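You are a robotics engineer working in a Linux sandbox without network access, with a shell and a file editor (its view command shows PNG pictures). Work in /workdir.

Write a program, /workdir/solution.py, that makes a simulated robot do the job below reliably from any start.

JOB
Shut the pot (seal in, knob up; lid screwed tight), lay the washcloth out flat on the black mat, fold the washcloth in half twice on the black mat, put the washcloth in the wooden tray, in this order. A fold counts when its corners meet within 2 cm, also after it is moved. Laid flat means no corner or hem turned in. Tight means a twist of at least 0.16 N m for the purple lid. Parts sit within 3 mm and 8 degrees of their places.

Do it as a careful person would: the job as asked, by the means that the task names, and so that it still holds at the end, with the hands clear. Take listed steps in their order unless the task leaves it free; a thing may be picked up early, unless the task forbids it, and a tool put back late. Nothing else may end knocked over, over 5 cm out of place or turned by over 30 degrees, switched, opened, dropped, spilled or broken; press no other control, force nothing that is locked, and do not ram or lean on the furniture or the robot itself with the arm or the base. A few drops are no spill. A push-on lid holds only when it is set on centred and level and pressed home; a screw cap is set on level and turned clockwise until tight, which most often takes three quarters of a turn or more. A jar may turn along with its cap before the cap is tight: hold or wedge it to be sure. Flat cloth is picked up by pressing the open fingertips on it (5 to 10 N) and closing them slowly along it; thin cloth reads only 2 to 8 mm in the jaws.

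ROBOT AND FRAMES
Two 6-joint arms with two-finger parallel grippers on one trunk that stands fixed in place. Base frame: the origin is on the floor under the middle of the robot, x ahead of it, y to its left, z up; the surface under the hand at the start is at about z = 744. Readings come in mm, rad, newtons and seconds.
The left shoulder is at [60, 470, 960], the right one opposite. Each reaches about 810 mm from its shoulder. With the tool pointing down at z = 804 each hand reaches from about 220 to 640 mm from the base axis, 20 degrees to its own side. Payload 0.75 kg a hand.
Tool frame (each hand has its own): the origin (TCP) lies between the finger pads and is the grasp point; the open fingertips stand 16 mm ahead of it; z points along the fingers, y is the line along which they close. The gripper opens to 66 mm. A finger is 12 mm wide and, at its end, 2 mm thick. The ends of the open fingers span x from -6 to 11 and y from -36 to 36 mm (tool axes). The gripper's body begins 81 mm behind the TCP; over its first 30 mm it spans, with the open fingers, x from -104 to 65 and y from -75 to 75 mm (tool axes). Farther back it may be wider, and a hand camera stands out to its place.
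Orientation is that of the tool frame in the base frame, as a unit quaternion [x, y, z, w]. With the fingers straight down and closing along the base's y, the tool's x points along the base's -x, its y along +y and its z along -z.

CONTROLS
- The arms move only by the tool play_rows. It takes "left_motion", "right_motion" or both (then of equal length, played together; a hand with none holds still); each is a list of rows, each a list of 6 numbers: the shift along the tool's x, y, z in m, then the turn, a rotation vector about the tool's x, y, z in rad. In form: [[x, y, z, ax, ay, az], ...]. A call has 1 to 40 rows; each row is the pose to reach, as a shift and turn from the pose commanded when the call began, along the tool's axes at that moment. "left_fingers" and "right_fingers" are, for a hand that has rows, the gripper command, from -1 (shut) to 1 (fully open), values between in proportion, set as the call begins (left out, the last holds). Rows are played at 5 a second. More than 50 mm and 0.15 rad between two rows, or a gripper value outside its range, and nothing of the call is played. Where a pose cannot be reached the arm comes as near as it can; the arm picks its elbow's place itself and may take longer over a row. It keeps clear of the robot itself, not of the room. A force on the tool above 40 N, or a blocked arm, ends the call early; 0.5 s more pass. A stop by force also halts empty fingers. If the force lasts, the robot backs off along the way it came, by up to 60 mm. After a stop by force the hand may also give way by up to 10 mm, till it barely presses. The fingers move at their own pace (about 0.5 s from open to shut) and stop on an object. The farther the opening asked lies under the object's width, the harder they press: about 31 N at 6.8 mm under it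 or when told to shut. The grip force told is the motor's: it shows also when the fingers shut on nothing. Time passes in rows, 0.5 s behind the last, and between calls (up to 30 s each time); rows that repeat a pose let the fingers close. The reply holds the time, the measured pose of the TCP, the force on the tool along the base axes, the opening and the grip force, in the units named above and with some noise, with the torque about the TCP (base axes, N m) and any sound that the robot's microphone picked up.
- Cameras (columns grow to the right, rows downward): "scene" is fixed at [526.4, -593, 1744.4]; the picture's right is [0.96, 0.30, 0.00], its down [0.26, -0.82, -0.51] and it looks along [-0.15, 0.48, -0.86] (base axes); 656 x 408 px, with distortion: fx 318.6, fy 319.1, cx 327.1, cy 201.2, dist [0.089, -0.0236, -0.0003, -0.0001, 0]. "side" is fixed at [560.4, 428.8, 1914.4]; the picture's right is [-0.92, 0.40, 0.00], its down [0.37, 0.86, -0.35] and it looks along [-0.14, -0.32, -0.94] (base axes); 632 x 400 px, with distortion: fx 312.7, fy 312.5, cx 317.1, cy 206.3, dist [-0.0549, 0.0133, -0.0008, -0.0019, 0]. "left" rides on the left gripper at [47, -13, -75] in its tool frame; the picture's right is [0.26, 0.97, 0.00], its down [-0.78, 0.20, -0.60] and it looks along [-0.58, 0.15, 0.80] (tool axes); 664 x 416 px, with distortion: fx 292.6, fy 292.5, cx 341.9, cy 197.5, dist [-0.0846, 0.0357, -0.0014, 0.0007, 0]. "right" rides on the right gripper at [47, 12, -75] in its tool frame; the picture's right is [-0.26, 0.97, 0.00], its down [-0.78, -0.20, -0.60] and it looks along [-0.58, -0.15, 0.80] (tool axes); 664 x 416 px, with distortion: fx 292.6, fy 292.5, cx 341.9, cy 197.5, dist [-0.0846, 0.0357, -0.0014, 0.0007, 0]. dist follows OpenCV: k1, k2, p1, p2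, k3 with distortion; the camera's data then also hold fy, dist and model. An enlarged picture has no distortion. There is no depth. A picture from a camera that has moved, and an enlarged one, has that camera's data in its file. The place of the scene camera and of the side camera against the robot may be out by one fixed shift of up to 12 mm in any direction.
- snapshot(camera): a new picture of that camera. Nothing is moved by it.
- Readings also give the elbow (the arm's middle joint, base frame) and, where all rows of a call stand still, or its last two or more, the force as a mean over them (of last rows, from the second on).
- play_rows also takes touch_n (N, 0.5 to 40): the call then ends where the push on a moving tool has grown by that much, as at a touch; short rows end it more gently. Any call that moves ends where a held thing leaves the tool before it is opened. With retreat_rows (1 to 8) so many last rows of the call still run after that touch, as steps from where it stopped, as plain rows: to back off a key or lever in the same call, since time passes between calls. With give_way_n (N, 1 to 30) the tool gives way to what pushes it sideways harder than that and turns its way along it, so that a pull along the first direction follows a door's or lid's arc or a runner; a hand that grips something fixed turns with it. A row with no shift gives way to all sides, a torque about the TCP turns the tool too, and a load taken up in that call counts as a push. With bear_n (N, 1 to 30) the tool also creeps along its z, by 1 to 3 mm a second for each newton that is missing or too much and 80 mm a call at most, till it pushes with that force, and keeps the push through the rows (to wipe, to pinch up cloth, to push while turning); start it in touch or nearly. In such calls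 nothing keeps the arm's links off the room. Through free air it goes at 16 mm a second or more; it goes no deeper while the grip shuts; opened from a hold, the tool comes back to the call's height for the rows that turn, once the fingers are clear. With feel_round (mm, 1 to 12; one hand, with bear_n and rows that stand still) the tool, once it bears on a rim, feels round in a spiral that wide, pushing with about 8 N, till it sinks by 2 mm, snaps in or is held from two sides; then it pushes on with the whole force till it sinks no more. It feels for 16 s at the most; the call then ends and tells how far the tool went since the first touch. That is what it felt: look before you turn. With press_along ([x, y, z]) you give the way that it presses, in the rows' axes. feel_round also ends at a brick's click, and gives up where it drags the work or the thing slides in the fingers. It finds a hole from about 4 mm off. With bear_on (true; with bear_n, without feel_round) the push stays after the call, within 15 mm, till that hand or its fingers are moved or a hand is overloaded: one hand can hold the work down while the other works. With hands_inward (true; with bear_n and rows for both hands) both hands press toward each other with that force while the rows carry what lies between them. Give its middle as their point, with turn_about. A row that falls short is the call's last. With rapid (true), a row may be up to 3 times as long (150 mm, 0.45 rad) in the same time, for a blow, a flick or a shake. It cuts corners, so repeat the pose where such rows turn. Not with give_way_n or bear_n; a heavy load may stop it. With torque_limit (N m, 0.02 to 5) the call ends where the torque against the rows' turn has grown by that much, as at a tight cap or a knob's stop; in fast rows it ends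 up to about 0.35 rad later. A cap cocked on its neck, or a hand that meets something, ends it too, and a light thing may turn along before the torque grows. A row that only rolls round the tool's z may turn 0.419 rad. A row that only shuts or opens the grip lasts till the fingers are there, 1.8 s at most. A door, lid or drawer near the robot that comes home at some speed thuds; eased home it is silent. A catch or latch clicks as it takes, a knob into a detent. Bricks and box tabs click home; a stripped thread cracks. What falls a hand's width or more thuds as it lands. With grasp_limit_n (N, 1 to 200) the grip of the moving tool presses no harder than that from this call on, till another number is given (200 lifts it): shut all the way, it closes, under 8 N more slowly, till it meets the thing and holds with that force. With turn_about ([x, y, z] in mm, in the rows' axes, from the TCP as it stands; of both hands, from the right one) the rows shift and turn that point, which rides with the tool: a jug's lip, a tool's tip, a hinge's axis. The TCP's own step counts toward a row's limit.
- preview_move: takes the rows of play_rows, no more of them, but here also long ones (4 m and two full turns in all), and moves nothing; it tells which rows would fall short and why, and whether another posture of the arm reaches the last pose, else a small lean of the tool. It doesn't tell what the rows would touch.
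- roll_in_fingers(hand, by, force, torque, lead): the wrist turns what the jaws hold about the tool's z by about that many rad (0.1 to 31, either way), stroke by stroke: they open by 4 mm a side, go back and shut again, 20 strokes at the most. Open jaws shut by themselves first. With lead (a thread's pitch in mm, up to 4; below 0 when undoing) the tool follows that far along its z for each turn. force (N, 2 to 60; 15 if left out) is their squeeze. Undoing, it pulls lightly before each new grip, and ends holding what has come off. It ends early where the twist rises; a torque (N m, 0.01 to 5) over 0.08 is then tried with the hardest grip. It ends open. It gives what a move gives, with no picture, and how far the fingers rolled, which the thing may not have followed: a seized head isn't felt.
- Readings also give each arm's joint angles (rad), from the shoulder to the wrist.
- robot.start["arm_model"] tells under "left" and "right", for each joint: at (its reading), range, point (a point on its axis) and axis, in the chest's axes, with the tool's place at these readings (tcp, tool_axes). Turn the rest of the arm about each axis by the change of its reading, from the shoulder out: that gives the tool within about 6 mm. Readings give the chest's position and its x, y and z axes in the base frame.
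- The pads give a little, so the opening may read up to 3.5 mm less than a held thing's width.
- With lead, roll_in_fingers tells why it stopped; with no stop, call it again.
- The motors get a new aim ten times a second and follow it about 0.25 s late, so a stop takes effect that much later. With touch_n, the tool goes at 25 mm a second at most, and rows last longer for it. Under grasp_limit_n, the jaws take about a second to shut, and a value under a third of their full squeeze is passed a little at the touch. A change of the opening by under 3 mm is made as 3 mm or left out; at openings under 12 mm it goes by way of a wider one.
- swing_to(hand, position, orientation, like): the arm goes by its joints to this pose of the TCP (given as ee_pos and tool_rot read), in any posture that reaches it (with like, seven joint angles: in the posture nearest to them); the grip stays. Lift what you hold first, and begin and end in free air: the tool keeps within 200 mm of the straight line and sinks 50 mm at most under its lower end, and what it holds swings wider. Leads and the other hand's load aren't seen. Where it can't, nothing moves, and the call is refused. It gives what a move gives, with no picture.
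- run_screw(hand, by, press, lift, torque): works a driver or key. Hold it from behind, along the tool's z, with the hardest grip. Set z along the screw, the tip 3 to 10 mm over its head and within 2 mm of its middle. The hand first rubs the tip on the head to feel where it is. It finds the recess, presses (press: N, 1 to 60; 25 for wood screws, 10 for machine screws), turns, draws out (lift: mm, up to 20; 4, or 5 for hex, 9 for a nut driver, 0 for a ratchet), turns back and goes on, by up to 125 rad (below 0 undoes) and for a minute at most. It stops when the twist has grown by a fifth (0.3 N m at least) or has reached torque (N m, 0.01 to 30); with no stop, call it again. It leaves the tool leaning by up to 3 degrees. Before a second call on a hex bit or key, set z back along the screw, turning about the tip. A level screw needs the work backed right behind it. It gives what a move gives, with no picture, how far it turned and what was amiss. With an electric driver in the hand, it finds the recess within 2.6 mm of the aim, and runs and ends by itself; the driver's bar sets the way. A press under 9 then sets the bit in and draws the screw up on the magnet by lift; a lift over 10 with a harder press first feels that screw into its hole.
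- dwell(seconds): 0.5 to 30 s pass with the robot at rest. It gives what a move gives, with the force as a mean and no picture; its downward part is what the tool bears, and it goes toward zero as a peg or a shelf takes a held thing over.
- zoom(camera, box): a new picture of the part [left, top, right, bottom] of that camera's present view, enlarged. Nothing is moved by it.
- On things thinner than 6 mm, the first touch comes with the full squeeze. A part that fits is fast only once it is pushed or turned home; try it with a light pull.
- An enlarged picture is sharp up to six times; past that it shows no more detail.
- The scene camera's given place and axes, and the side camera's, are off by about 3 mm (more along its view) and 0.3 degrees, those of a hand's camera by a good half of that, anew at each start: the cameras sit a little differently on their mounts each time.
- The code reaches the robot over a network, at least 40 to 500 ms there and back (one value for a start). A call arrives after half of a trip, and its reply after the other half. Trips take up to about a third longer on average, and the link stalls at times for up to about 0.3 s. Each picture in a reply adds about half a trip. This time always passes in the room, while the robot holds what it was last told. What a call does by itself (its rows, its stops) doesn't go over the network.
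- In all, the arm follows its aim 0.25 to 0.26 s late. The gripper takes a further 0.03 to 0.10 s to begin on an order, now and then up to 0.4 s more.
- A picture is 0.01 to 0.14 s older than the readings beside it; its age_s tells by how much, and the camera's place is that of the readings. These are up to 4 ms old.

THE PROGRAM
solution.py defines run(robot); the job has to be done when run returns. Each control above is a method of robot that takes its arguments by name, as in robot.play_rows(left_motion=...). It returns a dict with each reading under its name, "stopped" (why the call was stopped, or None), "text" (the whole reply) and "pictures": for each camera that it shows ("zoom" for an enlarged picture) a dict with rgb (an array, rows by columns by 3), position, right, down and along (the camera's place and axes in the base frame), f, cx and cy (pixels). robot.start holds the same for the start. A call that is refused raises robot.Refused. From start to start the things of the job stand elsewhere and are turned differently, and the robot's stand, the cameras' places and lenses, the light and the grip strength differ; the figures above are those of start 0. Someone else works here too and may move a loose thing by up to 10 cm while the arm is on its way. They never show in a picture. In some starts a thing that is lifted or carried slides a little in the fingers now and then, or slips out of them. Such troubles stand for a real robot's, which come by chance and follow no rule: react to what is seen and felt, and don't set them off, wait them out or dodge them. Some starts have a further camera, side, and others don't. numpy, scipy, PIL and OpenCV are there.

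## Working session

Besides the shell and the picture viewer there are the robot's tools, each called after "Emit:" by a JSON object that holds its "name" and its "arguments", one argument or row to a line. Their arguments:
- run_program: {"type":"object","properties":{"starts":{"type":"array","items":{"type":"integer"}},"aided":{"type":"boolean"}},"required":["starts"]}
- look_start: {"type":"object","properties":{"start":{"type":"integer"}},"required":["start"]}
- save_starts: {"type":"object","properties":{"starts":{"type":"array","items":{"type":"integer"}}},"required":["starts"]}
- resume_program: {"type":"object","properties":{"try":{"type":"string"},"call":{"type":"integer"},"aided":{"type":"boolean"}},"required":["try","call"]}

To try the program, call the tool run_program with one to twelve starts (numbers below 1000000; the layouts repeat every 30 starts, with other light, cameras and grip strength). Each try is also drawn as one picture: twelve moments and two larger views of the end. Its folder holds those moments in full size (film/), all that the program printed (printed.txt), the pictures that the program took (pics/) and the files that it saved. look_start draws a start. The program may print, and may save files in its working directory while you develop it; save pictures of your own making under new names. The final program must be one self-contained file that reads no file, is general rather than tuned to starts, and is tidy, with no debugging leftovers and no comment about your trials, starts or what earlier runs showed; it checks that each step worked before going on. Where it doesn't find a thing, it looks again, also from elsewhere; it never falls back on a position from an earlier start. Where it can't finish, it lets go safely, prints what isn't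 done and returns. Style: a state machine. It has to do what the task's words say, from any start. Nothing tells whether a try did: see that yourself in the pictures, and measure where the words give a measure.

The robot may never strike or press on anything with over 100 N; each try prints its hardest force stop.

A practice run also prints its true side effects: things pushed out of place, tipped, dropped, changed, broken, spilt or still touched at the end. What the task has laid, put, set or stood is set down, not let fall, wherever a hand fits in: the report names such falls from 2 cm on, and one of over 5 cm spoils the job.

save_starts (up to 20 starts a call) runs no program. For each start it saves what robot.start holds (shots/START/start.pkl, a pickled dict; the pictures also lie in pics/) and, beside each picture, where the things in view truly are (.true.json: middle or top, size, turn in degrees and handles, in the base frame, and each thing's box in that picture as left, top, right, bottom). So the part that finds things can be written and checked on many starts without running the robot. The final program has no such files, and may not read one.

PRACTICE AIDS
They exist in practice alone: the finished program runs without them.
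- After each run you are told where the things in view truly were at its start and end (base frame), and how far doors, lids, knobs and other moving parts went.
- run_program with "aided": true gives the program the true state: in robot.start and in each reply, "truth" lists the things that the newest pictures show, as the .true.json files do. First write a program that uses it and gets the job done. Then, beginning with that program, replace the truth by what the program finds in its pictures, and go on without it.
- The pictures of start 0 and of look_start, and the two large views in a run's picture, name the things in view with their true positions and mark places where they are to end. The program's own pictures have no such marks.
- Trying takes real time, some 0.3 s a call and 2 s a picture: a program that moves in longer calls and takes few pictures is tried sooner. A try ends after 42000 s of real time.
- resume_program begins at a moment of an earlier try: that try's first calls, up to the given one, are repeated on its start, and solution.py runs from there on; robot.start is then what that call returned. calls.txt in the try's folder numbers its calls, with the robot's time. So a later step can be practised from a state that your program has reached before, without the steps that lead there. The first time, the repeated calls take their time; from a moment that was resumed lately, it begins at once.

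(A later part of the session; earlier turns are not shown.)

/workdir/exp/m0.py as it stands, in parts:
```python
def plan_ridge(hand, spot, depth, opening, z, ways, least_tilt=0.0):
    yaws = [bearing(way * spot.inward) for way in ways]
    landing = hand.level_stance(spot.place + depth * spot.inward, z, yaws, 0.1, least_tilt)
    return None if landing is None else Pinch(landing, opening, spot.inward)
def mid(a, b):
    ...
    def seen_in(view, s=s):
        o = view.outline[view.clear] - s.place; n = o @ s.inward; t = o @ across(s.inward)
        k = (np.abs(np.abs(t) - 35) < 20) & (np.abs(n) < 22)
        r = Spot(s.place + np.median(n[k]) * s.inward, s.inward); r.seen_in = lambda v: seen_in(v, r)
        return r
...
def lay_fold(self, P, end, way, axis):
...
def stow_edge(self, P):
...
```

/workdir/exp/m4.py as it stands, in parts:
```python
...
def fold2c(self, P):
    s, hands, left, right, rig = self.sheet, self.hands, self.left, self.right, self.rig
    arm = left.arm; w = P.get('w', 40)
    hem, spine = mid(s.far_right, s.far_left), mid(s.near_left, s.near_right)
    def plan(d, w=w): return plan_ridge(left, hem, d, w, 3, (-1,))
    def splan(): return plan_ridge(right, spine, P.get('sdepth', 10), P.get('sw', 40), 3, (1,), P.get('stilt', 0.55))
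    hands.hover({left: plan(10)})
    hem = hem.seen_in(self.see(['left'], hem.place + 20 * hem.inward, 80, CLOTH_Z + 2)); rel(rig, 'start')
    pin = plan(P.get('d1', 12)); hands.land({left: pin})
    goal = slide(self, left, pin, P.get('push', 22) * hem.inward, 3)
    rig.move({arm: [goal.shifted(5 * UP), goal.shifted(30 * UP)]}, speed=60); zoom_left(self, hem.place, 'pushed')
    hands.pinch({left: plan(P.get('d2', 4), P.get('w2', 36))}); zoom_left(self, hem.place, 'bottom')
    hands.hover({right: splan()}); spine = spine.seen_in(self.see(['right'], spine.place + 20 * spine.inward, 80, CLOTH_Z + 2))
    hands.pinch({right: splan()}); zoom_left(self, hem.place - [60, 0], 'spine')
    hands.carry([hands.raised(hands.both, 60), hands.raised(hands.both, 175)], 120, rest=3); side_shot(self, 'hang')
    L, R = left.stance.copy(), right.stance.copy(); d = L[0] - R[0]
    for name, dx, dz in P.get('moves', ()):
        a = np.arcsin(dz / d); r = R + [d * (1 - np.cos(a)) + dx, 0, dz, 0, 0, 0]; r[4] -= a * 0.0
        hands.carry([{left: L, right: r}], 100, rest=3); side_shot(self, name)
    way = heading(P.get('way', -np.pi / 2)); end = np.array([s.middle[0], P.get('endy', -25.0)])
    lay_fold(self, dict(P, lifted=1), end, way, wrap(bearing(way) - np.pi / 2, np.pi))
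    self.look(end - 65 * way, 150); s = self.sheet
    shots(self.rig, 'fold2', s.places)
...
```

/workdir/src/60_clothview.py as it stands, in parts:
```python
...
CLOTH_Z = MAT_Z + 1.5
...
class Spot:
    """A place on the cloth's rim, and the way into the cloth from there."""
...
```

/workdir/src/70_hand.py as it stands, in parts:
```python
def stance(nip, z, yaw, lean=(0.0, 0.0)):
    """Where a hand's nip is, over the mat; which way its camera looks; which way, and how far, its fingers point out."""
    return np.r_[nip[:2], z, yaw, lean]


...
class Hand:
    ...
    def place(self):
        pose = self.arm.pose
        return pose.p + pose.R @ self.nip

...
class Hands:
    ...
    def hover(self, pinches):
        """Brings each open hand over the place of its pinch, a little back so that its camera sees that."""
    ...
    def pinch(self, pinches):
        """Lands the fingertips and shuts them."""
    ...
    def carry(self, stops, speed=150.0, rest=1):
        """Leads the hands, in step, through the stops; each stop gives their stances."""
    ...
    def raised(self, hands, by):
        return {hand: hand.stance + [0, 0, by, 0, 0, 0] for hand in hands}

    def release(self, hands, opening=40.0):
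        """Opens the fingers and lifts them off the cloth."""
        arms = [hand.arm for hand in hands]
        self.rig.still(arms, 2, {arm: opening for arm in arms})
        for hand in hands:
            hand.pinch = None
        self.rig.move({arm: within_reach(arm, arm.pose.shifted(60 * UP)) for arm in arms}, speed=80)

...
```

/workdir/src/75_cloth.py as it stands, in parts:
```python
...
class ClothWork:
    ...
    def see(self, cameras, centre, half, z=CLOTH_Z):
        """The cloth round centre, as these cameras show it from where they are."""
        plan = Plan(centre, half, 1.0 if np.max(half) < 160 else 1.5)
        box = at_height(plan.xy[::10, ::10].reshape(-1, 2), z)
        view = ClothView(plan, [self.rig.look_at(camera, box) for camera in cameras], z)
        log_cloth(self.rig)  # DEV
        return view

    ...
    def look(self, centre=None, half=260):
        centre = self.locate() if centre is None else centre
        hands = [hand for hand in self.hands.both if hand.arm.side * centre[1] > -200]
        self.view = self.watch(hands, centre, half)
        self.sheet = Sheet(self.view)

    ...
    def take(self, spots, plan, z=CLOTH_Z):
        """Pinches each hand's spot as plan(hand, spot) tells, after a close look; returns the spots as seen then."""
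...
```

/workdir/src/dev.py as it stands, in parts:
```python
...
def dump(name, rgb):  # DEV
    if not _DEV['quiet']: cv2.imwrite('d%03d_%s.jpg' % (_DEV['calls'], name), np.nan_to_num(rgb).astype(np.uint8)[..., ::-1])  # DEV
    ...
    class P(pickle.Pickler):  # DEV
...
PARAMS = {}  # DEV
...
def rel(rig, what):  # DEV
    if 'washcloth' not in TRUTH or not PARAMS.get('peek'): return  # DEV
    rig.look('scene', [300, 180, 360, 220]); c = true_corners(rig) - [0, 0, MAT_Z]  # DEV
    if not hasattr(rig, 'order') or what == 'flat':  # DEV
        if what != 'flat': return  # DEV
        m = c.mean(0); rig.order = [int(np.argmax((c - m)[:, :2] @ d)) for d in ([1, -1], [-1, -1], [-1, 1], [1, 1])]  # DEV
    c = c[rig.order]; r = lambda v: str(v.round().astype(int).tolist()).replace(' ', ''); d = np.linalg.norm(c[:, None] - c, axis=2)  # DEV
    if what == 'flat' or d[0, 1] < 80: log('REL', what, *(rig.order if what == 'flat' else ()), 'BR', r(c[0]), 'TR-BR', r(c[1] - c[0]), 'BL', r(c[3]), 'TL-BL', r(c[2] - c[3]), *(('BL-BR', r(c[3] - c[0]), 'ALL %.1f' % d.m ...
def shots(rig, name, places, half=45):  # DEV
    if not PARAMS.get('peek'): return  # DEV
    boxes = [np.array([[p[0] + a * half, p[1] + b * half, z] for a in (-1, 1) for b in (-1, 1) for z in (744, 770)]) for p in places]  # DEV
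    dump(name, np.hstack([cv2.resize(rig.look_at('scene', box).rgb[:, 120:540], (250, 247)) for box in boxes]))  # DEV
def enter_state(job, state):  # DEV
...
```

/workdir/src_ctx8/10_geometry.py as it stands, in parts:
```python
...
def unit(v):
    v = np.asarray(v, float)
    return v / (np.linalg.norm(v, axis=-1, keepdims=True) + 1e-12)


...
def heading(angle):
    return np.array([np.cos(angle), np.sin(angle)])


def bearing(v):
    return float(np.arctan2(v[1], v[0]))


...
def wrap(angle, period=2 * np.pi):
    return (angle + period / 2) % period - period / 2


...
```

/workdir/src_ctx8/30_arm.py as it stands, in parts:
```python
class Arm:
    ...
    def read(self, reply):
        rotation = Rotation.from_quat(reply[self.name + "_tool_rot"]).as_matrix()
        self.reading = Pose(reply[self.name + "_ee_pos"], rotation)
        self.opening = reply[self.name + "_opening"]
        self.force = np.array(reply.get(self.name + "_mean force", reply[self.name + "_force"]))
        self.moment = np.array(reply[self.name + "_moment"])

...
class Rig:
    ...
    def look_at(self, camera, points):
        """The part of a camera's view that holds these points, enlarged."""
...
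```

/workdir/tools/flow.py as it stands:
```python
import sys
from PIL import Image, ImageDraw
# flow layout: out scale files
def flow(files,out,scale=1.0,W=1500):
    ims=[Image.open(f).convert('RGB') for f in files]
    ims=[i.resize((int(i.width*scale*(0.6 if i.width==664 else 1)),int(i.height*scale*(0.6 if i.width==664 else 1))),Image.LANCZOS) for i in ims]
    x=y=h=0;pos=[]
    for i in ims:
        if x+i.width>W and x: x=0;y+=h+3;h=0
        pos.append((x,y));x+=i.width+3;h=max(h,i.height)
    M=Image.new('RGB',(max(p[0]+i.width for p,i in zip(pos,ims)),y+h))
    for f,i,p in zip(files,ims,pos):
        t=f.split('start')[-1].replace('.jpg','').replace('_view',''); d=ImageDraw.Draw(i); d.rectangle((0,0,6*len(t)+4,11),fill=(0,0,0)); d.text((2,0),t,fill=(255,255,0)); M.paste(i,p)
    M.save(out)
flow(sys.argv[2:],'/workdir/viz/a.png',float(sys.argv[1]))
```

```bash
cd /workdir && cat src/60_clothview.py src/62_tray.py; cat v lg
```

```text
CLOTH_SIDE = 296.0
CLOTH_Z = MAT_Z + 1.5
FIRST_STRIPE, STRIPE_PITCH = 30.0, 60.0


def yellowness(colour):
    return -0.5 * colour[..., 0] + 2 * colour[..., 1]


def cloth_masks(colour, step):
    """Where a plan shows cloth, and where it shows the cloth's white stripes."""
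    yellow = cv2.morphologyEx((yellowness(colour) > 0.62).astype(np.uint8), cv2.MORPH_OPEN, disc(2 / step))
    white = (colour[..., 2] > -0.05) & (colour[..., 0] < -0.2) & ~is_wood(colour)
    white &= cv2.dilate(yellow, disc(10 / step)) > 0
    cloth = cv2.morphologyEx(yellow | white, cv2.MORPH_CLOSE, disc(7 / step))
    return cv2.morphologyEx(cloth, cv2.MORPH_OPEN, disc(2 / step)) > 0, (cloth > 0) & (yellow == 0)


def fit_line(points):
    """A point on the line, its direction from the first point to the last, and the largest miss."""
    middle = points.mean(axis=0)
    direction = np.linalg.svd(points - middle)[2][0]
    direction = direction * np.sign(direction @ (points[-1] - points[0]) + 1e-9)
    return middle, direction, np.abs((points - middle) @ across(direction)).max()


def crossing(a, along_a, b, along_b):
    return a + along_a * ((b - a) @ across(along_b)) / (along_a @ across(along_b) + 1e-9)


class Spot:
    """A place on the cloth's rim, and the way into the cloth from there."""

    def __init__(self, place, inward):
        self.place, self.inward = place, inward


class Edge(Spot):
    """A place on the cloth's outline."""

    def __init__(self, view, index):
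        super().__init__(view.along(index, 0), across(unit(view.along(index, 16) - view.along(index, -16))))

    def seen_in(self, view):
        """The same edge in another view; None if it is not there."""
        distances = np.linalg.norm(view.outline - self.place, axis=1)
        edges = (Edge(view, index) for index in np.argsort(distances) if view.clear[index] and distances[index] < 22)
        return next((edge for edge in edges if edge.inward @ self.inward > 0.7), None)


class Corner:
    """A sharp bend of the cloth's outline.

    Its score tells how much it is like a flat corner of the hem, striped which leg the stripes run along,
    and gap how much of its tip is missing."""

    def __init__(self, view, index, span=np.arange(6, 35, 2)):
        lines = [fit_line(view.along(index, way * span)) for way in (1, -1)]
        self.view, self.index = view, index
        self.legs = np.array([line[1] for line in lines])
        self.angle = np.arccos(np.clip(self.legs[0] @ self.legs[1], -1, 1))
        self.inward = unit(self.legs.sum(axis=0))
        self.place = crossing(*lines[0][:2], *lines[1][:2])
        self.gap = float(np.linalg.norm(view.outline - self.place, axis=1).min())
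        if self.gap > 25:
            self.place = view.outline[index]
        self.hems = [view.straight_run(index, way) for way in (1, -1)]
        square = abs(self.angle - np.pi / 2) < 0.35 and max(line[2] for line in lines) < 4
        patterns = [self.pattern(view, *legs) for legs in (self.legs, self.legs[::-1])]
        self.score = max(patterns) if square else 0.0
        self.striped = int(np.argmax(patterns))

    def seen_in(self, view):
        """A true corner near this one in another view; None if there is none."""
        corners = [corner for corner in view.true_corners
                   if length(corner.place - self.place) < 32 and corner.inward @ self.inward > 0.6]
        return min(corners, key=lambda corner: length(corner.place - self.place), default=None)

    def leg_along(self, way):
        return int(np.argmax(self.legs @ way))

    def beside(self, leg, distance=22.0):
        """The spot on one of its hems, this far from the tip."""
        normal = across(self.legs[leg])
        return Spot(self.place + distance * self.legs[leg], normal * np.sign(normal @ self.inward))

    def pattern(self, view, along, other):
        """The share of a stripe along one hem that is white, less the share of white beside it."""
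        def white(offsets):
            places = self.place + np.arange(6, 43, 4)[:, None, None] * along + np.array(offsets)[:, None] * other
            return view.at(view.stripes, places).mean()

        return max(white(stripe + np.array([-2, 0, 2])) - 2 * white(stripe + np.array([-21, -17, -13, 13, 17]))
                   for stripe in FIRST_STRIPE + np.array([-3, 0, 3]))


class SheetCorner(Corner):
    """The corner that lies farthest in a direction, from the hems' course beside it."""

    def __init__(self, view, direction):
        super().__init__(view, int(np.argmax(view.outline @ direction)), np.arange(16, 71, 2))

    def seen_in(self, view):
        """This corner, shifted to where its hems lie in another view; None if they are not there."""
        offsets, normals, misses = view.outline[view.clear] - self.place, across(self.legs), []
        for leg, normal in zip(self.legs, normals):
            beside = (offsets @ normal)[(np.abs(offsets @ leg - 32) < 16) & (np.abs(offsets @ normal) < 14)]
            if len(beside) < 5:
                return None
            misses.append(np.median(beside))
        shifted = copy(self)
        shifted.place = self.place + np.linalg.lstsq(normals, misses, rcond=0.3)[0]
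        return shifted


class ClothView:
    """The cloth as pictures show it from above: what all of them have as cloth at height z."""

    def __init__(self, plan, pictures, z=CLOTH_Z):
        self.plan = plan
        quiet, _DEV['nodump'] = _DEV.get('nodump'), True  # DEV
        self.parts = [ClothView(plan, [picture], z) for picture in pictures] if len(pictures) > 1 else []
        _DEV['nodump'] = quiet  # DEV
        seen = np.array([plan.draw(picture, z, picture.hidden) < 0.5 for picture in pictures])
        masks, stripes = np.swapaxes([cloth_masks(plan.draw(picture, z), plan.step) for picture in pictures], 0, 1)
        self.stripes = ((stripes & seen).sum(axis=0) / np.maximum(seen.sum(axis=0), 1)).astype(np.float32)
        self.unseen = cv2.dilate((~seen.any(axis=0)).astype(np.float32), disc(4 / plan.step))
        mask = (masks & seen).any(axis=0) & (masks | ~seen).all(axis=0)
        contours = cv2.findContours(mask.astype(np.uint8), cv2.RETR_EXTERNAL, cv2.CHAIN_APPROX_NONE)[0]
        contour = max(contours, key=cv2.contourArea, default=None)
        self.area = 0.0 if contour is None else cv2.contourArea(contour) * plan.step ** 2
        self.found = self.area > 1200
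        self.corners = []
        if self.found:
            self.mask = cv2.drawContours(np.zeros(plan.shape, np.uint8), [contour], -1, 1, -1) > 0
            self.middle = plan.xy[self.mask].mean(axis=0)
            self.trace(plan.place(contour[:, 0]))
            self.corners = [Corner(self, index) for index in self.bends()]
        if not quiet: dump_view(self, pictures, seen, z)  # DEV

    def trace(self, points):
        """The outline, a point every 2 mm, anticlockwise."""
        if (across(points - self.middle) * (np.roll(points, -1, axis=0) - points)).sum() < 0:
            points = points[::-1]
        points = np.mean([np.roll(points, k, axis=0) for k in range(-1, 2)], axis=0)
        run = np.r_[0, np.cumsum(np.linalg.norm(np.diff(points, axis=0, append=points[:1]), axis=1))]
        marks = np.arange(0, run[-1], 2.0)
        self.outline = np.column_stack([np.interp(marks, run[:-1], c, period=run[-1]) for c in points.T])
        self.clear = self.at(self.unseen, self.outline[None])[0] < 0.5

    def at(self, image, places):
        cells = self.plan.cell(places).astype(np.float32)
        return cv2.remap(image, cells[..., 0], cells[..., 1], cv2.INTER_LINEAR, borderMode=cv2.BORDER_REPLICATE)

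    def along(self, index, distance):
        return self.outline[(index + np.round(np.asarray(distance) / 2).astype(int)) % len(self.outline)]

    def bends(self):
        """Where the outline is in clear view and turns outwards most sharply."""
        ahead = unit(np.roll(self.outline, -10, axis=0) - self.outline)
        behind = unit(self.outline - np.roll(self.outline, 10, axis=0))
        bend = np.arctan2((across(behind) * ahead).sum(axis=1), (behind * ahead).sum(axis=1))
        near = range(-10, 11)
        sharpest = bend >= np.max([np.roll(bend, k) for k in near], axis=0)
        return np.flatnonzero(sharpest & (bend > 0.8) & np.all([np.roll(self.clear, k) for k in near], axis=0))

    def straight_run(self, index, way):
        """How far the outline runs on from a corner without a kink."""
        for distance in range(24, int(CLOTH_SIDE), 6):
            first, last = (self.along(index, way * np.array([start, start + 16])) for start in (8, distance))
            if (unit(first[1] - first[0]) @ unit(last[1] - last[0]) < 0.9
                    or not self.clear[(index + way * (distance + 16) // 2) % len(self.clear)]):
                break
        return distance + 6

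    @property
    def true_corners(self):
        """The corners of the hem that show in this view or in one of its pictures, the clearest first."""
        found = []
        for corner in sorted(chain(self.corners, *(part.corners for part in self.parts)), key=lambda c: -c.score):
            if corner.score > 0.45 and all(length(corner.place - other.place) > 20 for other in found):
                found.append(corner)
        return found


class Sheet:
    """The outline taken as a four-sided sheet: its corners anticlockwise from the far left, its sides and its fill."""

    def __init__(self, view):
        angle = wrap(np.radians(cv2.minAreaRect(view.outline.astype(np.float32))[2]), np.pi / 2)
        self.corners = [SheetCorner(view, heading(angle + (2 * k + 1) * np.pi / 4)) for k in range(4)]
        self.far_left, self.near_left, self.near_right, self.far_right = self.corners
        self.places = np.array([corner.place for corner in self.corners])
        self.middle, self.turn = self.places.mean(axis=0), angle
        self.sides = np.linalg.norm(self.places - np.roll(self.places, -1, axis=0), axis=1)
        self.fill = view.area / max(cv2.contourArea(self.places.astype(np.float32)), 1.0)
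        self.gaps = np.array([corner.gap for corner in self.corners])
        self.shown = view.clear.mean()
        log("sheet", self.middle, "sides", self.sides, "fill %.3f" % self.fill, "gaps", self.gaps, "shown", self.shown, "turn", np.degrees(angle), "scores", [round(float(c.score), 1) for c in self.corners])  # DEV

    def measures(self, depth, width, under, over, gap):
        """Whether it is a full rectangle of this depth and width, give or take."""
        misses = self.sides - [depth, width, depth, width]
        return bool(misses.min() > -under and misses.max() < over and abs(self.fill - 1) < 0.05
                    and self.gaps.max() < gap and self.shown > 0.85)


def hanging_length(picture, tip):
    """How far the cloth hangs down from tip; 0 if it does not."""
    step = 2.0
    sideways = at_height(across(unit((tip - picture.pose.p)[:2])), 0.0)
    drops, offsets = np.arange(0, tip[2] - MAT_Z, step), np.arange(-200, 201, step)
    pixels = picture.project(tip - drops[:, None, None] * UP + offsets[:, None] * sideways)
    cloth = cloth_masks(picture.sample(pixels), step)[0]
    labels = cv2.connectedComponents(cloth.astype(np.uint8))[1]
    below = labels[(drops > 20) & (drops < 120)][:, np.abs(offsets) < 50]
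    dump('hang', picture.sample(pixels, picture.rgb.astype(np.float32)) * (0.6 + 0.4 * cloth[..., None]))  # DEV
    if (below > 0).mean() < 0.15:
        return 0.0
    return float(drops[(labels == np.bincount(below[below > 0]).argmax()).any(axis=1)].max())


TRAY_HALF = np.array([168.0, 108.0])
TRAY_WALL = 11.0
TRAY_FLOOR_Z, TRAY_RIM_Z = TABLE_Z + 6, TABLE_Z + 28


def is_wood(colour):
    return (colour[..., 0] < -0.5) & (np.abs(colour[..., 1] + 0.06) < 0.085)


def find_tray(pictures, mat):
    """The tray is the rectangle of wood that has table or mat all round; None if it does not show."""
    plan, z = Plan(mat.place([30, -330]), 330, 4), TRAY_RIM_Z - 8
    seen = np.array([plan.draw(picture, z, picture.hidden) < 0.5 for picture in pictures])
    colour = np.array([plan.draw(picture, z) for picture in pictures])
    wood, bare, seen = ((mask & seen).any(axis=0).astype(np.float32)
                        for mask in (is_wood(colour), is_table(colour) | is_mat(colour), seen))

    def share(image, mask):
        total, shown = (cv2.filter2D(i, -1, mask / np.float32(mask.sum()), borderType=cv2.BORDER_CONSTANT)
                        for i in (image, seen))
        return total / np.maximum(shown, 0.3)

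    offsets = Plan([0, 0], 240, plan.step).xy
    best, best_score = None, 0.7
    for yaw in np.radians(np.arange(-90, 90, 3.0)):
        outside = (np.abs(Rectangle([0, 0], yaw).local(offsets)) - TRAY_HALF - TRAY_WALL).max(axis=2)
        score = share(wood - 2 * bare, outside < 0) + 0.5 * share(bare - wood, (outside > 0) & (outside < 20))
        if score.max() > best_score:
            best, best_score = Rectangle(plan.xy.reshape(-1, 2)[score.argmax()], yaw), score.max()
    log("tray", best and best.centre, best and np.degrees(best.yaw), best_score)  # DEV
    return best


#!/bin/bash
# v RUN scale [glob] : log + contact sheet
cd /workdir; G="${G:-VAR\|REL\|shut \|slid\|TROUBLE\|Error\|line \|stopped\|sheet}" ./lg $1 | cut -c1-170; rm -f viz/a.png; python3 tools/flow.py ${2:-0.6} runs/$1*/d*${3}*.jpg
#!/bin/bash
# lg RUNDIR... : short log ; X=extra pattern to drop, G=pattern to keep
cd /workdir; for r in "$@"; do for d in runs/$r*/; do echo "== $d"; grep -v "view area\|variant\|checkp\|calibrate\|told: {'stopped\|  T \|${X:-zzzz}" $d/log.txt -h | grep "${G:-.}" | cut -c1-${W:-190} | awk '{k=$0; sub(/^\[[^]]*\] /,"",k); if(k!=p)print; p=k}'; done; done
```

```bash
cd /workdir
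cat > exp/m5.py <<'E'
def zoom_left(self, place, name):
    box = np.array([[place[0] - 25 + a * 60, place[1] + b * 70, z] for a in (-1, 1) for b in (-1, 1) for z in (744, 765)])
    dump(name, cv2.resize(self.rig.look_at('scene', box).rgb, (420, 262))); rel(self.rig, name)
def side_shot(self, name):
    a, b = self.left.place, self.right.place
    box = np.array([p + [dx, 0, dz] for p in (a, b) for dx in (-30, 30) for dz in (20, -160)])
    dump(name, cv2.resize(self.rig.look_at('scene', box).rgb[:, 130:534], (350, 360))); rel(self.rig, name)
def fold1o(self, P):
    s, hands, left, right = self.sheet, self.hands, self.left, self.right
    rel(self.rig, 'flat')
    def m(a, b, far, near):
        o = P.get('off', 5) * unit(far.place - near.place)
        return mid(Spot(a.place + o, None), Spot(b.place + o, None))
    self.take({left: m(s.far_left, s.near_left, s.far_left, s.near_left), right: m(s.near_right, s.far_right, s.far_right, s.near_right)}, lambda h, sp: plan_ridge(h, sp, P.get('depth', 12), P.get('w', 36), 1.5, (1,)))
    end = np.array([max(self.mat.centre[0] - 185, 345), 45.0])
    lay_fold(self, P, end, np.array([-1.0, 0]), np.pi / 2)
    self.look(end + [65, 0], [140, 210]); s = self.sheet
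    shots(self.rig, 'fold1', s.places)
def fold2o(self, P):
    s, hands, left, right, rig = self.sheet, self.hands, self.left, self.right, self.rig
    arm = left.arm
    hem, spine = mid(s.far_right, s.far_left), mid(s.near_left, s.near_right)
    def plan(d): return plan_ridge(left, hem, d, P.get('w', 36), P.get('lz', 1.5), (-1,), P.get('ltilt', 0.15))
    def splan(): return plan_ridge(right, spine, P.get('sdepth', 10), P.get('sw', 40), 3, (1,), P.get('stilt', 0.65))
    hands.hover({left: plan(4)})
    hem = hem.seen_in(self.see(['left'], hem.place + 20 * hem.inward, 80, CLOTH_Z)); rel(rig, 'start')
    for d in P.get('depths', (2, 4, 6, 8)):
        hands.pinch({left: plan(d)}); zoom_left(self, hem.place, 'bottom')
        if left.holds: break
        hands.release([left])
    left.stance[4:] = 0; hands.carry([hands.raised([left], 3)], 60)
    hands.hover({right: splan()}); spine = spine.seen_in(self.see(['right'], spine.place + 20 * spine.inward, 80, CLOTH_Z + 2))
    hands.pinch({right: splan()}); zoom_left(self, hem.place - [60, 0], 'spine')
    hands.carry([hands.raised(hands.both, 60), hands.raised(hands.both, 175)], 120, rest=3); side_shot(self, 'hang')
    way = heading(P.get('way', -np.pi / 2)); end = np.array([s.middle[0], P.get('endy', -25.0)])
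    lay_fold(self, dict(P, lifted=1), end, way, wrap(bearing(way) - np.pi / 2, np.pi))
    self.look(end - 65 * way, 150); s = self.sheet
    shots(self.rig, 'fold2', s.places)
def experiment(job):
    self = job.cloth
    if 'f1' in PARAMS: fold1o(self, PARAMS['f1']); enter_state(job, 'fold_twice')
    if 'f2' in PARAMS: fold2o(self, PARAMS['f2']); enter_state(job, 'stow')
    if 'se' in PARAMS: stow_edge(self, PARAMS['se'])
E
echo "['091', dict(f1=dict(off=5), f2=dict())]" > queue.txt; ./mk 'queue=1,peek=1,checkpoints=1' exp/m0.py exp/m5.py
```

```text
(no output)
```

Emit:
{"name": "resume_program", "arguments": {
  "try": "050_start12",
  "call": 129,
  "aided": true
}}

```text
start 12: the program ran to its end; ended at 246 s after 10 calls; force stops 0; side effects: washcloth is still touched; picture: runs/091_start12/film.png
truly, at the start (base frame, mm): body butter pot middle [391.0, 278.0, 766.0], turned 90.0 degrees; white seal middle [386.0, 436.0, 746.0], turned -82.0 degrees; purple lid middle [470.0, 508.0, 750.0], turned -61.0 degrees; washcloth middle [575.0, 326.0, 755.0], its own corners [[622.0, 331.0, 745.0], [620.0, 248.0, 741.0], [535.0, 310.0, 741.0], [547.0, 486.0, 742.0]], 36% lying open; black mat top [540.0, 0.0, 744.0], turned -90.0 degrees; cloth tray top [584.0, -380.0, 746.0], turned -85.0 degrees
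truly, at the end (base frame, mm): white seal middle [386.0, 436.0, 746.0], turned -82.0 degrees; purple lid middle [470.0, 508.0, 750.0], turned -61.0 degrees; washcloth middle [514.0, -27.0, 753.0], its own corners [[649.0, -178.0, 749.0], [363.0, -160.0, 745.0], [401.0, 129.0, 751.0], [644.0, 115.0, 745.0]], 92% lying open; black mat top [540.0, 0.0, 744.0], turned -90.0 degrees; cloth tray top [584.0, -380.0, 746.0], turned -85.0 degrees; wooden tray middle [584.0, -380.0, 754.0], turned -85.0 degrees
EXC
```

```bash
cd /workdir && G="VAR\|REL\|shut \|landed\|TROUBLE\|Error\|line \|stopped\|sheet\|STATE" ./v 091 0.5; grep checkp runs/091*/log.txt
```

```text
== runs/091_start12/
[129 229s] VAR 0 {'f1': {'off': 5}, 'f2': {}}
[130 229s] REL flat 0 1 2 3 BR [643,-179,6] TR-BR [-293,12,-5] BL [653,112,1] TL-BL [-293,12,6]
[135 238s]   landed left [510.7 108.5   1.5] off [ 0.5 -0.2  1. ] yaw -91.87 lean [-0.2 -5.7] roll 5.56 [ 5.4 -3.8 11.2]
[135 238s]   landed right [ 503.2 -166.2    1.5] off [ 1.8 -0.4  1.2] yaw 88.78 lean [0. 0.] roll 0.08 [-1.4 -1.3 11.3]
[136 244s]   shut left 7.9 moved [1.  0.2 1.1] roll 5.56 [-0.7  0.9 10.8]
[136 244s]   shut right 1.0 moved [ 1.4 -0.4  1.1] roll 0.07 [-0.5 -0.7 12.6]
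[139 246s]    stopped: stopped in row 4 (right hand): the held thing left the tool; the commanded pose is now the measured one
  File "solution.py", line 244, in dev_run
  File "solution.py", line 2306, in experiment
  File "solution.py", line 2281, in fold1o
  File "solution.py", line 2175, in lay_fold
  File "solution.py", line 1591, in carry
    raise Trouble("the cloth slipped or the hand was stopped")
<run_path>.Trouble: the cloth slipped or the hand was stopped
```

View /workdir/viz/a.png

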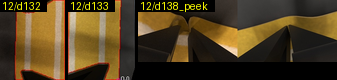

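```bash
cd /workdir && grep -h "shut \|landed" runs/068*/log.txt runs/089*/log.txt | head -12 | cut -c1-160; ls runs/091*/ runs/091*/pics; sed -n 1,60p src/10_geometry.py | grep -n "def \|^[A-Z]"; grep -n -A8 "def lowest_nip\|def tool_axes" src/*.py
```

```text
[135 237s]   landed left [505.7 108.5   1.5] off [ 1.2 -0.8  1.1] yaw -91.87 lean [-0.1 -2.9] roll 2.86 [ 0.3 -0.8  8.5]
[135 237s]   landed right [ 498.2 -166.3    1.5] off [ 1.7 -0.3  1.3] yaw 88.78 lean [0. 0.] roll -0.0 [-0.3 -0.4 11.3]
[136 243s]   shut left 2.6 moved [-0.9 -1.3  0.8] roll 2.71 [ 3.9 -4.  12.3]
[136 243s]   shut right 2.6 moved [ 0.9 -0.   1.2] roll 0.16 [ 2.2  1.4 14.4]
[161 272s]   landed left [477.8  46.3   2.5] off [-0.6 -0.7  0.8] yaw -0.15 lean [11.5 -0. ] roll -11.24 [ 5.7 -5.7  9.9]
[161 272s]   landed right [346.1  44.3   3. ] off [ 0.3 -0.6 -0.4] yaw -0.3 lean [28.6 -0.1] roll 27.33 [ 0.1 -2.  10.3]
[162 278s]   shut left 2.9 moved [-1.4 -1.2  0.7] roll -11.13 [ 4.2 -4.2  8.9]
[162 278s]   shut right 4.3 moved [-1.2 -0.5 -0.5] roll 27.46 [-0.2  0.1 12.4]
[135 237s]   landed left [505.7 108.7   1.5] off [ 0.5 -0.5  1. ] yaw -91.87 lean [-0.1 -2.9] roll 2.86 [-3.2  2.5  8.5]
[135 237s]   landed right [ 498.2 -166.2    1.5] off [0.3 1.5 1.3] yaw 88.78 lean [0. 0.] roll 0.32 [-0.5 -0.  10.7]
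[136 243s]   shut left 2.4 moved [0.8 0.2 0.8] roll 2.78 [-1.4  1.2  9.7]
[136 243s]   shut right 2.6 moved [0.3 0.8 1.3] roll 0.31 [-0.1 -0.2 12.1]
runs/091_start12/:
calls.txt
d132_view.jpg
d133_view.jpg
d138_peek.jpg
film
film.png
lags.pkl
log.txt
pics
pics.pkl
printed.txt
solution.py

runs/091_start12/pics:
159_zoom.json
159_zoom.png
161_zoom.json
161_zoom.png
162_zoom.json
162_zoom.png
167_zoom.json
167_zoom.png
168_zoom.json
168_zoom.png
3:Lengths are in mm and angles in rad. Places are in the base frame as the scene camera
13:LEFT, RIGHT = "left", "right"
14:UP = np.array([0.0, 0.0, 1.0])
16:MAT_Z = 744.0
17:TABLE_Z = 740.0
18:MAT_HALF = np.array([210.0, 215.0])
20:FINGER_TIP = 16.0
21:FULL_OPENING = 66.0
28:def unit(v):
33:def length(v):
37:def turn(rotation_vector):
41:def rotation_vector(matrix):
45:def heading(angle):
49:def bearing(v):
53:def across(v):
57:def wrap(angle, period=2 * np.pi):
src/10_geometry.py:66:def tool_axes(yaw, tilt=0.0, towards=None):
src/10_geometry.py-67-    """Fingers down, the camera looking along yaw; the tips then swung out by tilt."""
src/10_geometry.py-68-    towards = yaw if towards is None else towards
src/10_geometry.py-69-    swing = turn(tilt * np.array([np.sin(towards), -np.cos(towards), 0.0]))
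src/10_geometry.py-70-    return swing @ turn(yaw * UP) @ np.diag([-1.0, 1.0, -1.0])
src/10_geometry.py-71-
src/10_geometry.py-72-
src/10_geometry.py-73-def tilt_of(axes):
src/10_geometry.py-74-    return float(np.arccos(np.clip(-axes[2, 2], -1, 1)))
--
src/10_geometry.py:77:def lowest_nip(tilt):
src/10_geometry.py-78-    """Where the fingertips meet the table, in the tool frame: at their lower corner if the hand leans."""
src/10_geometry.py-79-    return np.array([2.5 + 7 * min(tilt / 0.25, 1.0), 0.0, FINGER_TIP])
src/10_geometry.py-80-
src/10_geometry.py-81-
src/10_geometry.py-82-class Pose:
src/10_geometry.py-83-    def __init__(self, p, R):
src/10_geometry.py-84-        self.p = np.array(p, float)
src/10_geometry.py-85-        self.R = np.array(R, float)
```

```bash
cd /workdir && python3 -c "
import cv2,numpy as np
a=[cv2.imread('runs/091_start12/pics/%d_zoom.png'%n) for n in (167,168)]
cv2.imwrite('viz/a.png',np.hstack(a))"; tail -12 runs/091*/calls.txt | cut -c1-250
```

```text
128 227.9 s dwell
129 229.1 s dwell
130 229.3 s zoom
131 232.9 s play_rows
132 233.1 s zoom
133 233.5 s zoom
134 235.4 s play_rows
135 237.5 s play_rows
136 243.6 s play_rows
137 243.7 s zoom
138 244.1 s zoom
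139 246.2 s play_rows
```

View /workdir/viz/a.png

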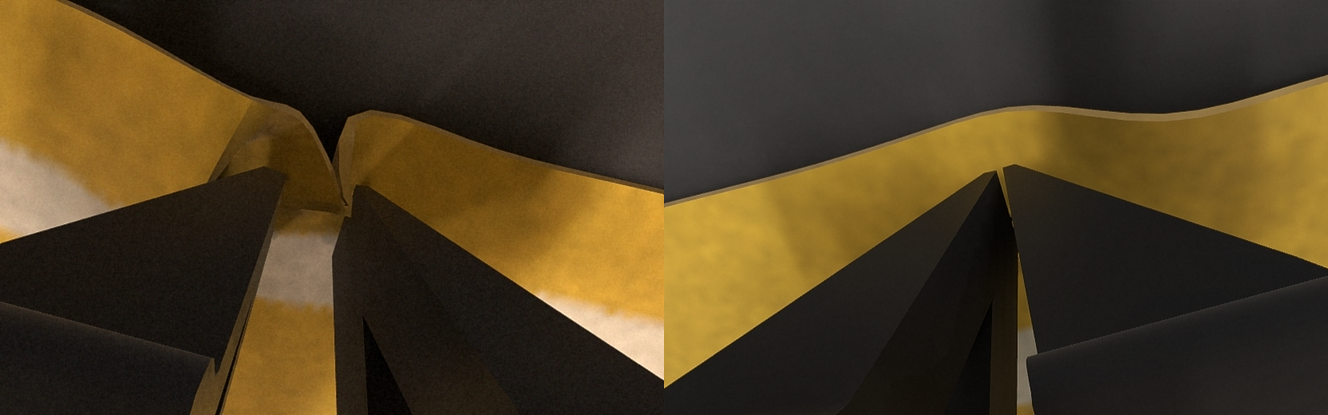

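```bash
cd /workdir
python3 - <<'E'
s=open('exp/m4.py').read()
s=s.replace("zoom_left(self, hem.place, 'bottom')\n","zoom_left(self, hem.place, 'bottom')\n    left.stance[4:] = 0; hands.carry([hands.raised([left], 3)], 60)\n").replace("P.get('stilt', 0.55)","P.get('stilt', 0.65)").replace("P.get('sw', 40)","P.get('sw', 44)").replace("P.get('w2', 36)","P.get('w2', 44)")
open('exp/m4.py','w').write(s)
E
echo "['092', dict(f2=dict(moves=[('closer', 15, 0), ('back', 0, 0), ('tilt', 0, 95), ('level', 0, 0)])), dict(f2=dict(push=18,d2=3)), dict(f2=dict(push=24,d2=5))]" > queue.txt; ./mk 'queue=1,peek=1,checkpoints=1' exp/m0.py exp/m4.py
```

```text
(no output)
```

Emit:
{"name": "resume_program", "arguments": {
  "try": "068_start12",
  "call": 156,
  "aided": true
}}

```text
start 12: the program ran to its end; ended at 334 s after 57 calls; force stops 0; side effects: none; picture: runs/092_start12/film.png
truly, at the start (base frame, mm): body butter pot middle [391.0, 278.0, 766.0], turned 90.0 degrees; white seal middle [386.0, 436.0, 746.0], turned -82.0 degrees; purple lid middle [470.0, 508.0, 750.0], turned -61.0 degrees; washcloth middle [575.0, 326.0, 755.0], its own corners [[622.0, 331.0, 745.0], [620.0, 248.0, 741.0], [535.0, 310.0, 741.0], [547.0, 486.0, 742.0]], 36% lying open; black mat top [540.0, 0.0, 744.0], turned -90.0 degrees; cloth tray top [584.0, -380.0, 746.0], turned -85.0 degrees
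truly, at the end (base frame, mm): body butter pot middle [391.0, 278.0, 766.0], turned 90.0 degrees; white seal middle [386.0, 436.0, 746.0], turned -82.0 degrees; purple lid middle [470.0, 508.0, 750.0], turned -61.0 degrees; washcloth middle [414.0, 29.0, 749.0], its own corners [[477.0, 95.0, 745.0], [481.0, 93.0, 745.0], [491.0, 99.0, 747.0], [471.0, 95.0, 750.0]], 26% lying open; black mat top [540.0, 0.0, 744.0], turned -90.0 degrees; cloth tray top [584.0, -380.0, 746.0], turned -85.0 degrees
```

Emit:
{"name": "resume_program", "arguments": {
  "try": "068_start12",
  "call": 156,
  "aided": true
}}

```text
start 12: the program ran to its end; ended at 324 s after 45 calls; force stops 0; side effects: none; picture: runs/093_start12/film.png
truly, at the start (base frame, mm): body butter pot middle [391.0, 278.0, 766.0], turned 90.0 degrees; white seal middle [386.0, 436.0, 746.0], turned -82.0 degrees; purple lid middle [470.0, 508.0, 750.0], turned -61.0 degrees; washcloth middle [575.0, 326.0, 755.0], its own corners [[622.0, 331.0, 745.0], [620.0, 248.0, 741.0], [535.0, 310.0, 741.0], [547.0, 486.0, 742.0]], 36% lying open; black mat top [540.0, 0.0, 744.0], turned -90.0 degrees; cloth tray top [584.0, -380.0, 746.0], turned -85.0 degrees
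truly, at the end (base frame, mm): body butter pot middle [391.0, 278.0, 766.0], turned 90.0 degrees; white seal middle [386.0, 436.0, 746.0], turned -82.0 degrees; purple lid middle [470.0, 508.0, 750.0], turned -61.0 degrees; washcloth middle [414.0, 28.0, 750.0], its own corners [[480.0, 90.0, 745.0], [485.0, 88.0, 745.0], [492.0, 97.0, 747.0], [473.0, 96.0, 749.0]], 26% lying open; black mat top [540.0, 0.0, 744.0], turned -90.0 degrees; cloth tray top [584.0, -380.0, 746.0], turned -85.0 degrees
```

Emit:
{"name": "resume_program", "arguments": {
  "try": "068_start12",
  "call": 156,
  "aided": true
}}

```text
start 12: the program ran to its end; ended at 327 s after 45 calls; force stops 0; side effects: none; picture: runs/094_start12/film.png
truly, at the start (base frame, mm): body butter pot middle [391.0, 278.0, 766.0], turned 90.0 degrees; white seal middle [386.0, 436.0, 746.0], turned -82.0 degrees; purple lid middle [470.0, 508.0, 750.0], turned -61.0 degrees; washcloth middle [575.0, 326.0, 755.0], its own corners [[622.0, 331.0, 745.0], [620.0, 248.0, 741.0], [535.0, 310.0, 741.0], [547.0, 486.0, 742.0]], 36% lying open; black mat top [540.0, 0.0, 744.0], turned -90.0 degrees; cloth tray top [584.0, -380.0, 746.0], turned -85.0 degrees
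truly, at the end (base frame, mm): body butter pot middle [391.0, 278.0, 766.0], turned 90.0 degrees; white seal middle [386.0, 436.0, 746.0], turned -82.0 degrees; purple lid middle [470.0, 508.0, 750.0], turned -61.0 degrees; washcloth middle [415.0, 26.0, 749.0], its own corners [[478.0, 92.0, 745.0], [476.0, 95.0, 745.0], [497.0, 94.0, 745.0], [468.0, 95.0, 750.0]], 27% lying open; black mat top [540.0, 0.0, 744.0], turned -90.0 degrees; cloth tray top [584.0, -380.0, 746.0], turned -85.0 degrees
```

```bash
cd /workdir && G="VAR\|REL\|shut \|slid\|TROUBLE\|Error\|stopped" ./lg 092 093 094 | cut -c1-150; ./v 092 0.6 >/dev/null
```

```text
== runs/092_start12/
[156 264s] VAR 0 {'f2': {'moves': [('closer', 15, 0), ('back', 0, 0), ('tilt', 0, 95), ('level', 0, 0)]}}
[159 268s] REL start BR [479,-103,9] TR-BR [-1,4,-2] BL [482,188,1] TL-BL [-2,3,0]
[162 274s] slid [-20.    4.   -0.4] [ 8.3 -6.4  2.6]
[165 276s] REL pushed BR [480,-96,7] TR-BR [-2,-3,0] BL [480,186,3] TL-BL [0,5,-2]
[168 286s]   shut left 8.4 moved [-1.5 -0.5 -0.4] roll -11.09 [-0.2  0.3 10.5]
[171 286s] REL bottom BR [487,-88,6] TR-BR [-1,-1,-1] BL [483,180,3] TL-BL [2,3,-2]
[177 299s]   shut right 2.9 moved [-1.6  1.6 -0.6] roll 34.72 [-1.  -0.9 11.2]
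[180 299s] REL spine BR [478,-83,8] TR-BR [3,2,1] BL [472,175,3] TL-BL [10,6,-2]
[183 303s] REL hang BR [462,34,44] TR-BR [6,2,-3] BL [460,50,47] TL-BL [15,0,-9] BL-BR [-2,16,3] ALL 21.5 xy 20.6
[186 305s] REL closer BR [478,40,51] TR-BR [4,0,-2] BL [472,53,55] TL-BL [13,3,-9] BL-BR [-6,13,4] ALL 18.2 xy 17.5
[189 307s] REL back BR [477,35,50] TR-BR [4,3,-2] BL [466,49,53] TL-BL [16,0,-8] BL-BR [-11,14,3] ALL 19.3 xy 18.6
[192 310s] REL tilt BR [418,18,98] TR-BR [-13,25,-17] BL [420,56,105] TL-BL [1,1,-34] BL-BR [2,38,7] ALL 47.5 xy 39.1
[195 313s] REL level BR [461,38,50] TR-BR [7,2,-3] BL [462,49,55] TL-BL [15,1,-11] BL-BR [1,11,5] ALL 20.9 xy 20.0
[200 321s] REL held BR [468,103,1] TR-BR [4,-2,0] BL [462,103,6] TL-BL [20,4,-3] BL-BR [-6,0,5] ALL 20.6 xy 20.4
[202 324s] REL opened BR [468,103,1] TR-BR [4,-2,0] BL [462,104,6] TL-BL [20,3,-3] BL-BR [-6,1,5] ALL 20.4 xy 20.2
[204 326s] REL brushed BR [468,103,1] TR-BR [4,-2,0] BL [462,103,6] TL-BL [20,4,-3] BL-BR [-6,0,5] ALL 20.6 xy 20.4
== runs/093_start12/
[156 264s] VAR 1 {'f2': {'push': 18, 'd2': 3}}
[159 268s] REL start BR [479,-103,9] TR-BR [-1,4,-2] BL [482,188,1] TL-BL [-2,3,0]
[162 274s] slid [-16.8   4.6  -0.4] [ 8.7 -7.2  2.4]
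[165 276s] REL pushed BR [480,-97,8] TR-BR [-2,-2,-1] BL [480,187,3] TL-BL [0,4,-2]
[168 282s]   shut left 2.2 moved [-2.7 -1.5 -0.4] roll -10.99 [ 0.5 -0.9  9.7]
[171 282s] REL bottom BR [489,-84,8] TR-BR [-1,0,-2] BL [486,176,3] TL-BL [3,1,-2]
[177 299s]   shut right 3.8 moved [-1.1  1.6 -0.7] roll 34.51 [-0.1  0.9 11.1]
[180 299s] REL spine BR [479,-83,8] TR-BR [3,0,-1] BL [473,175,3] TL-BL [11,3,-2]
[183 303s] REL hang BR [470,28,47] TR-BR [4,3,-3] BL [465,47,47] TL-BL [15,1,-9] BL-BR [-5,19,0] ALL 24.1 xy 22.4
[188 311s] REL held BR [471,98,1] TR-BR [5,-2,0] BL [463,107,4] TL-BL [19,0,-3] BL-BR [-8,9,3] ALL 19.2 xy 19.0
[190 314s] REL opened BR [471,98,1] TR-BR [5,-2,0] BL [463,106,4] TL-BL [18,1,-3] BL-BR [-8,8,3] ALL 18.3 xy 18.0
[192 316s] REL brushed BR [471,98,1] TR-BR [5,-2,0] BL [464,104,5] TL-BL [19,1,-2] BL-BR [-7,6,4] ALL 19.1 xy 19.0
== runs/094_start12/
[156 264s] VAR 2 {'f2': {'push': 24, 'd2': 5}}
[159 268s] REL start BR [479,-103,9] TR-BR [-1,4,-2] BL [482,188,1] TL-BL [-2,3,0]
[162 274s] slid [-21.8   3.9  -0.6] [ 8.5 -6.9  2.2]
[165 276s] REL pushed BR [479,-94,7] TR-BR [-2,-4,1] BL [480,184,3] TL-BL [0,7,-2]
[168 286s]   shut left 2.9 moved [-2.6 -1.1 -0.2] roll -11.13 [-2.4  2.7  6.1]
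[171 286s] REL bottom BR [487,-85,8] TR-BR [0,0,-2] BL [488,173,3] TL-BL [3,2,-2]
[177 302s]   shut right 6.7 moved [-2.6  2.  -1. ] roll 34.64 [-0.6  0.8 10.4]
[180 302s] REL spine BR [478,-84,8] TR-BR [3,1,-1] BL [477,170,3] TL-BL [10,5,-2]
[183 306s] REL hang BR [471,33,46] TR-BR [6,4,-1] BL [470,54,47] TL-BL [20,1,-5] BL-BR [-1,21,1] ALL 29.3 xy 29.1
[188 314s] REL held BR [469,100,1] TR-BR [-2,4,1] BL [458,107,6] TL-BL [29,0,-5] BL-BR [-11,7,5] ALL 29.4 xy 29.0
[190 317s] REL opened BR [469,100,1] TR-BR [-2,4,0] BL [457,108,5] TL-BL [30,-1,-4] BL-BR [-12,8,4] ALL 30.3 xy 30.0
[192 320s] REL brushed BR [469,100,1] TR-BR [-2,3,0] BL [459,103,6] TL-BL [29,-1,-5] BL-BR [-10,3,5] ALL 29.4 xy 29.0
```

```bash
cd /workdir && ls runs/093*/d*; python3 tools/flow.py 0.9 runs/093*/d*pushed.jpg runs/093*/d*bottom.jpg runs/093*/d*spine.jpg runs/093*/d*hang.jpg runs/093*/d*peek.jpg runs/093*/d*fold2.jpg
```

```text
runs/093_start12/d158_view.jpg
runs/093_start12/d164_pushed.jpg
runs/093_start12/d169_peek.jpg
runs/093_start12/d170_bottom.jpg
runs/093_start12/d174_view.jpg
runs/093_start12/d178_peek.jpg
runs/093_start12/d179_spine.jpg
runs/093_start12/d182_hang.jpg
runs/093_start12/d185_hang.jpg
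runs/093_start12/d187_laid.jpg
runs/093_start12/d196_view.jpg
runs/093_start12/d200_fold2.jpg
```

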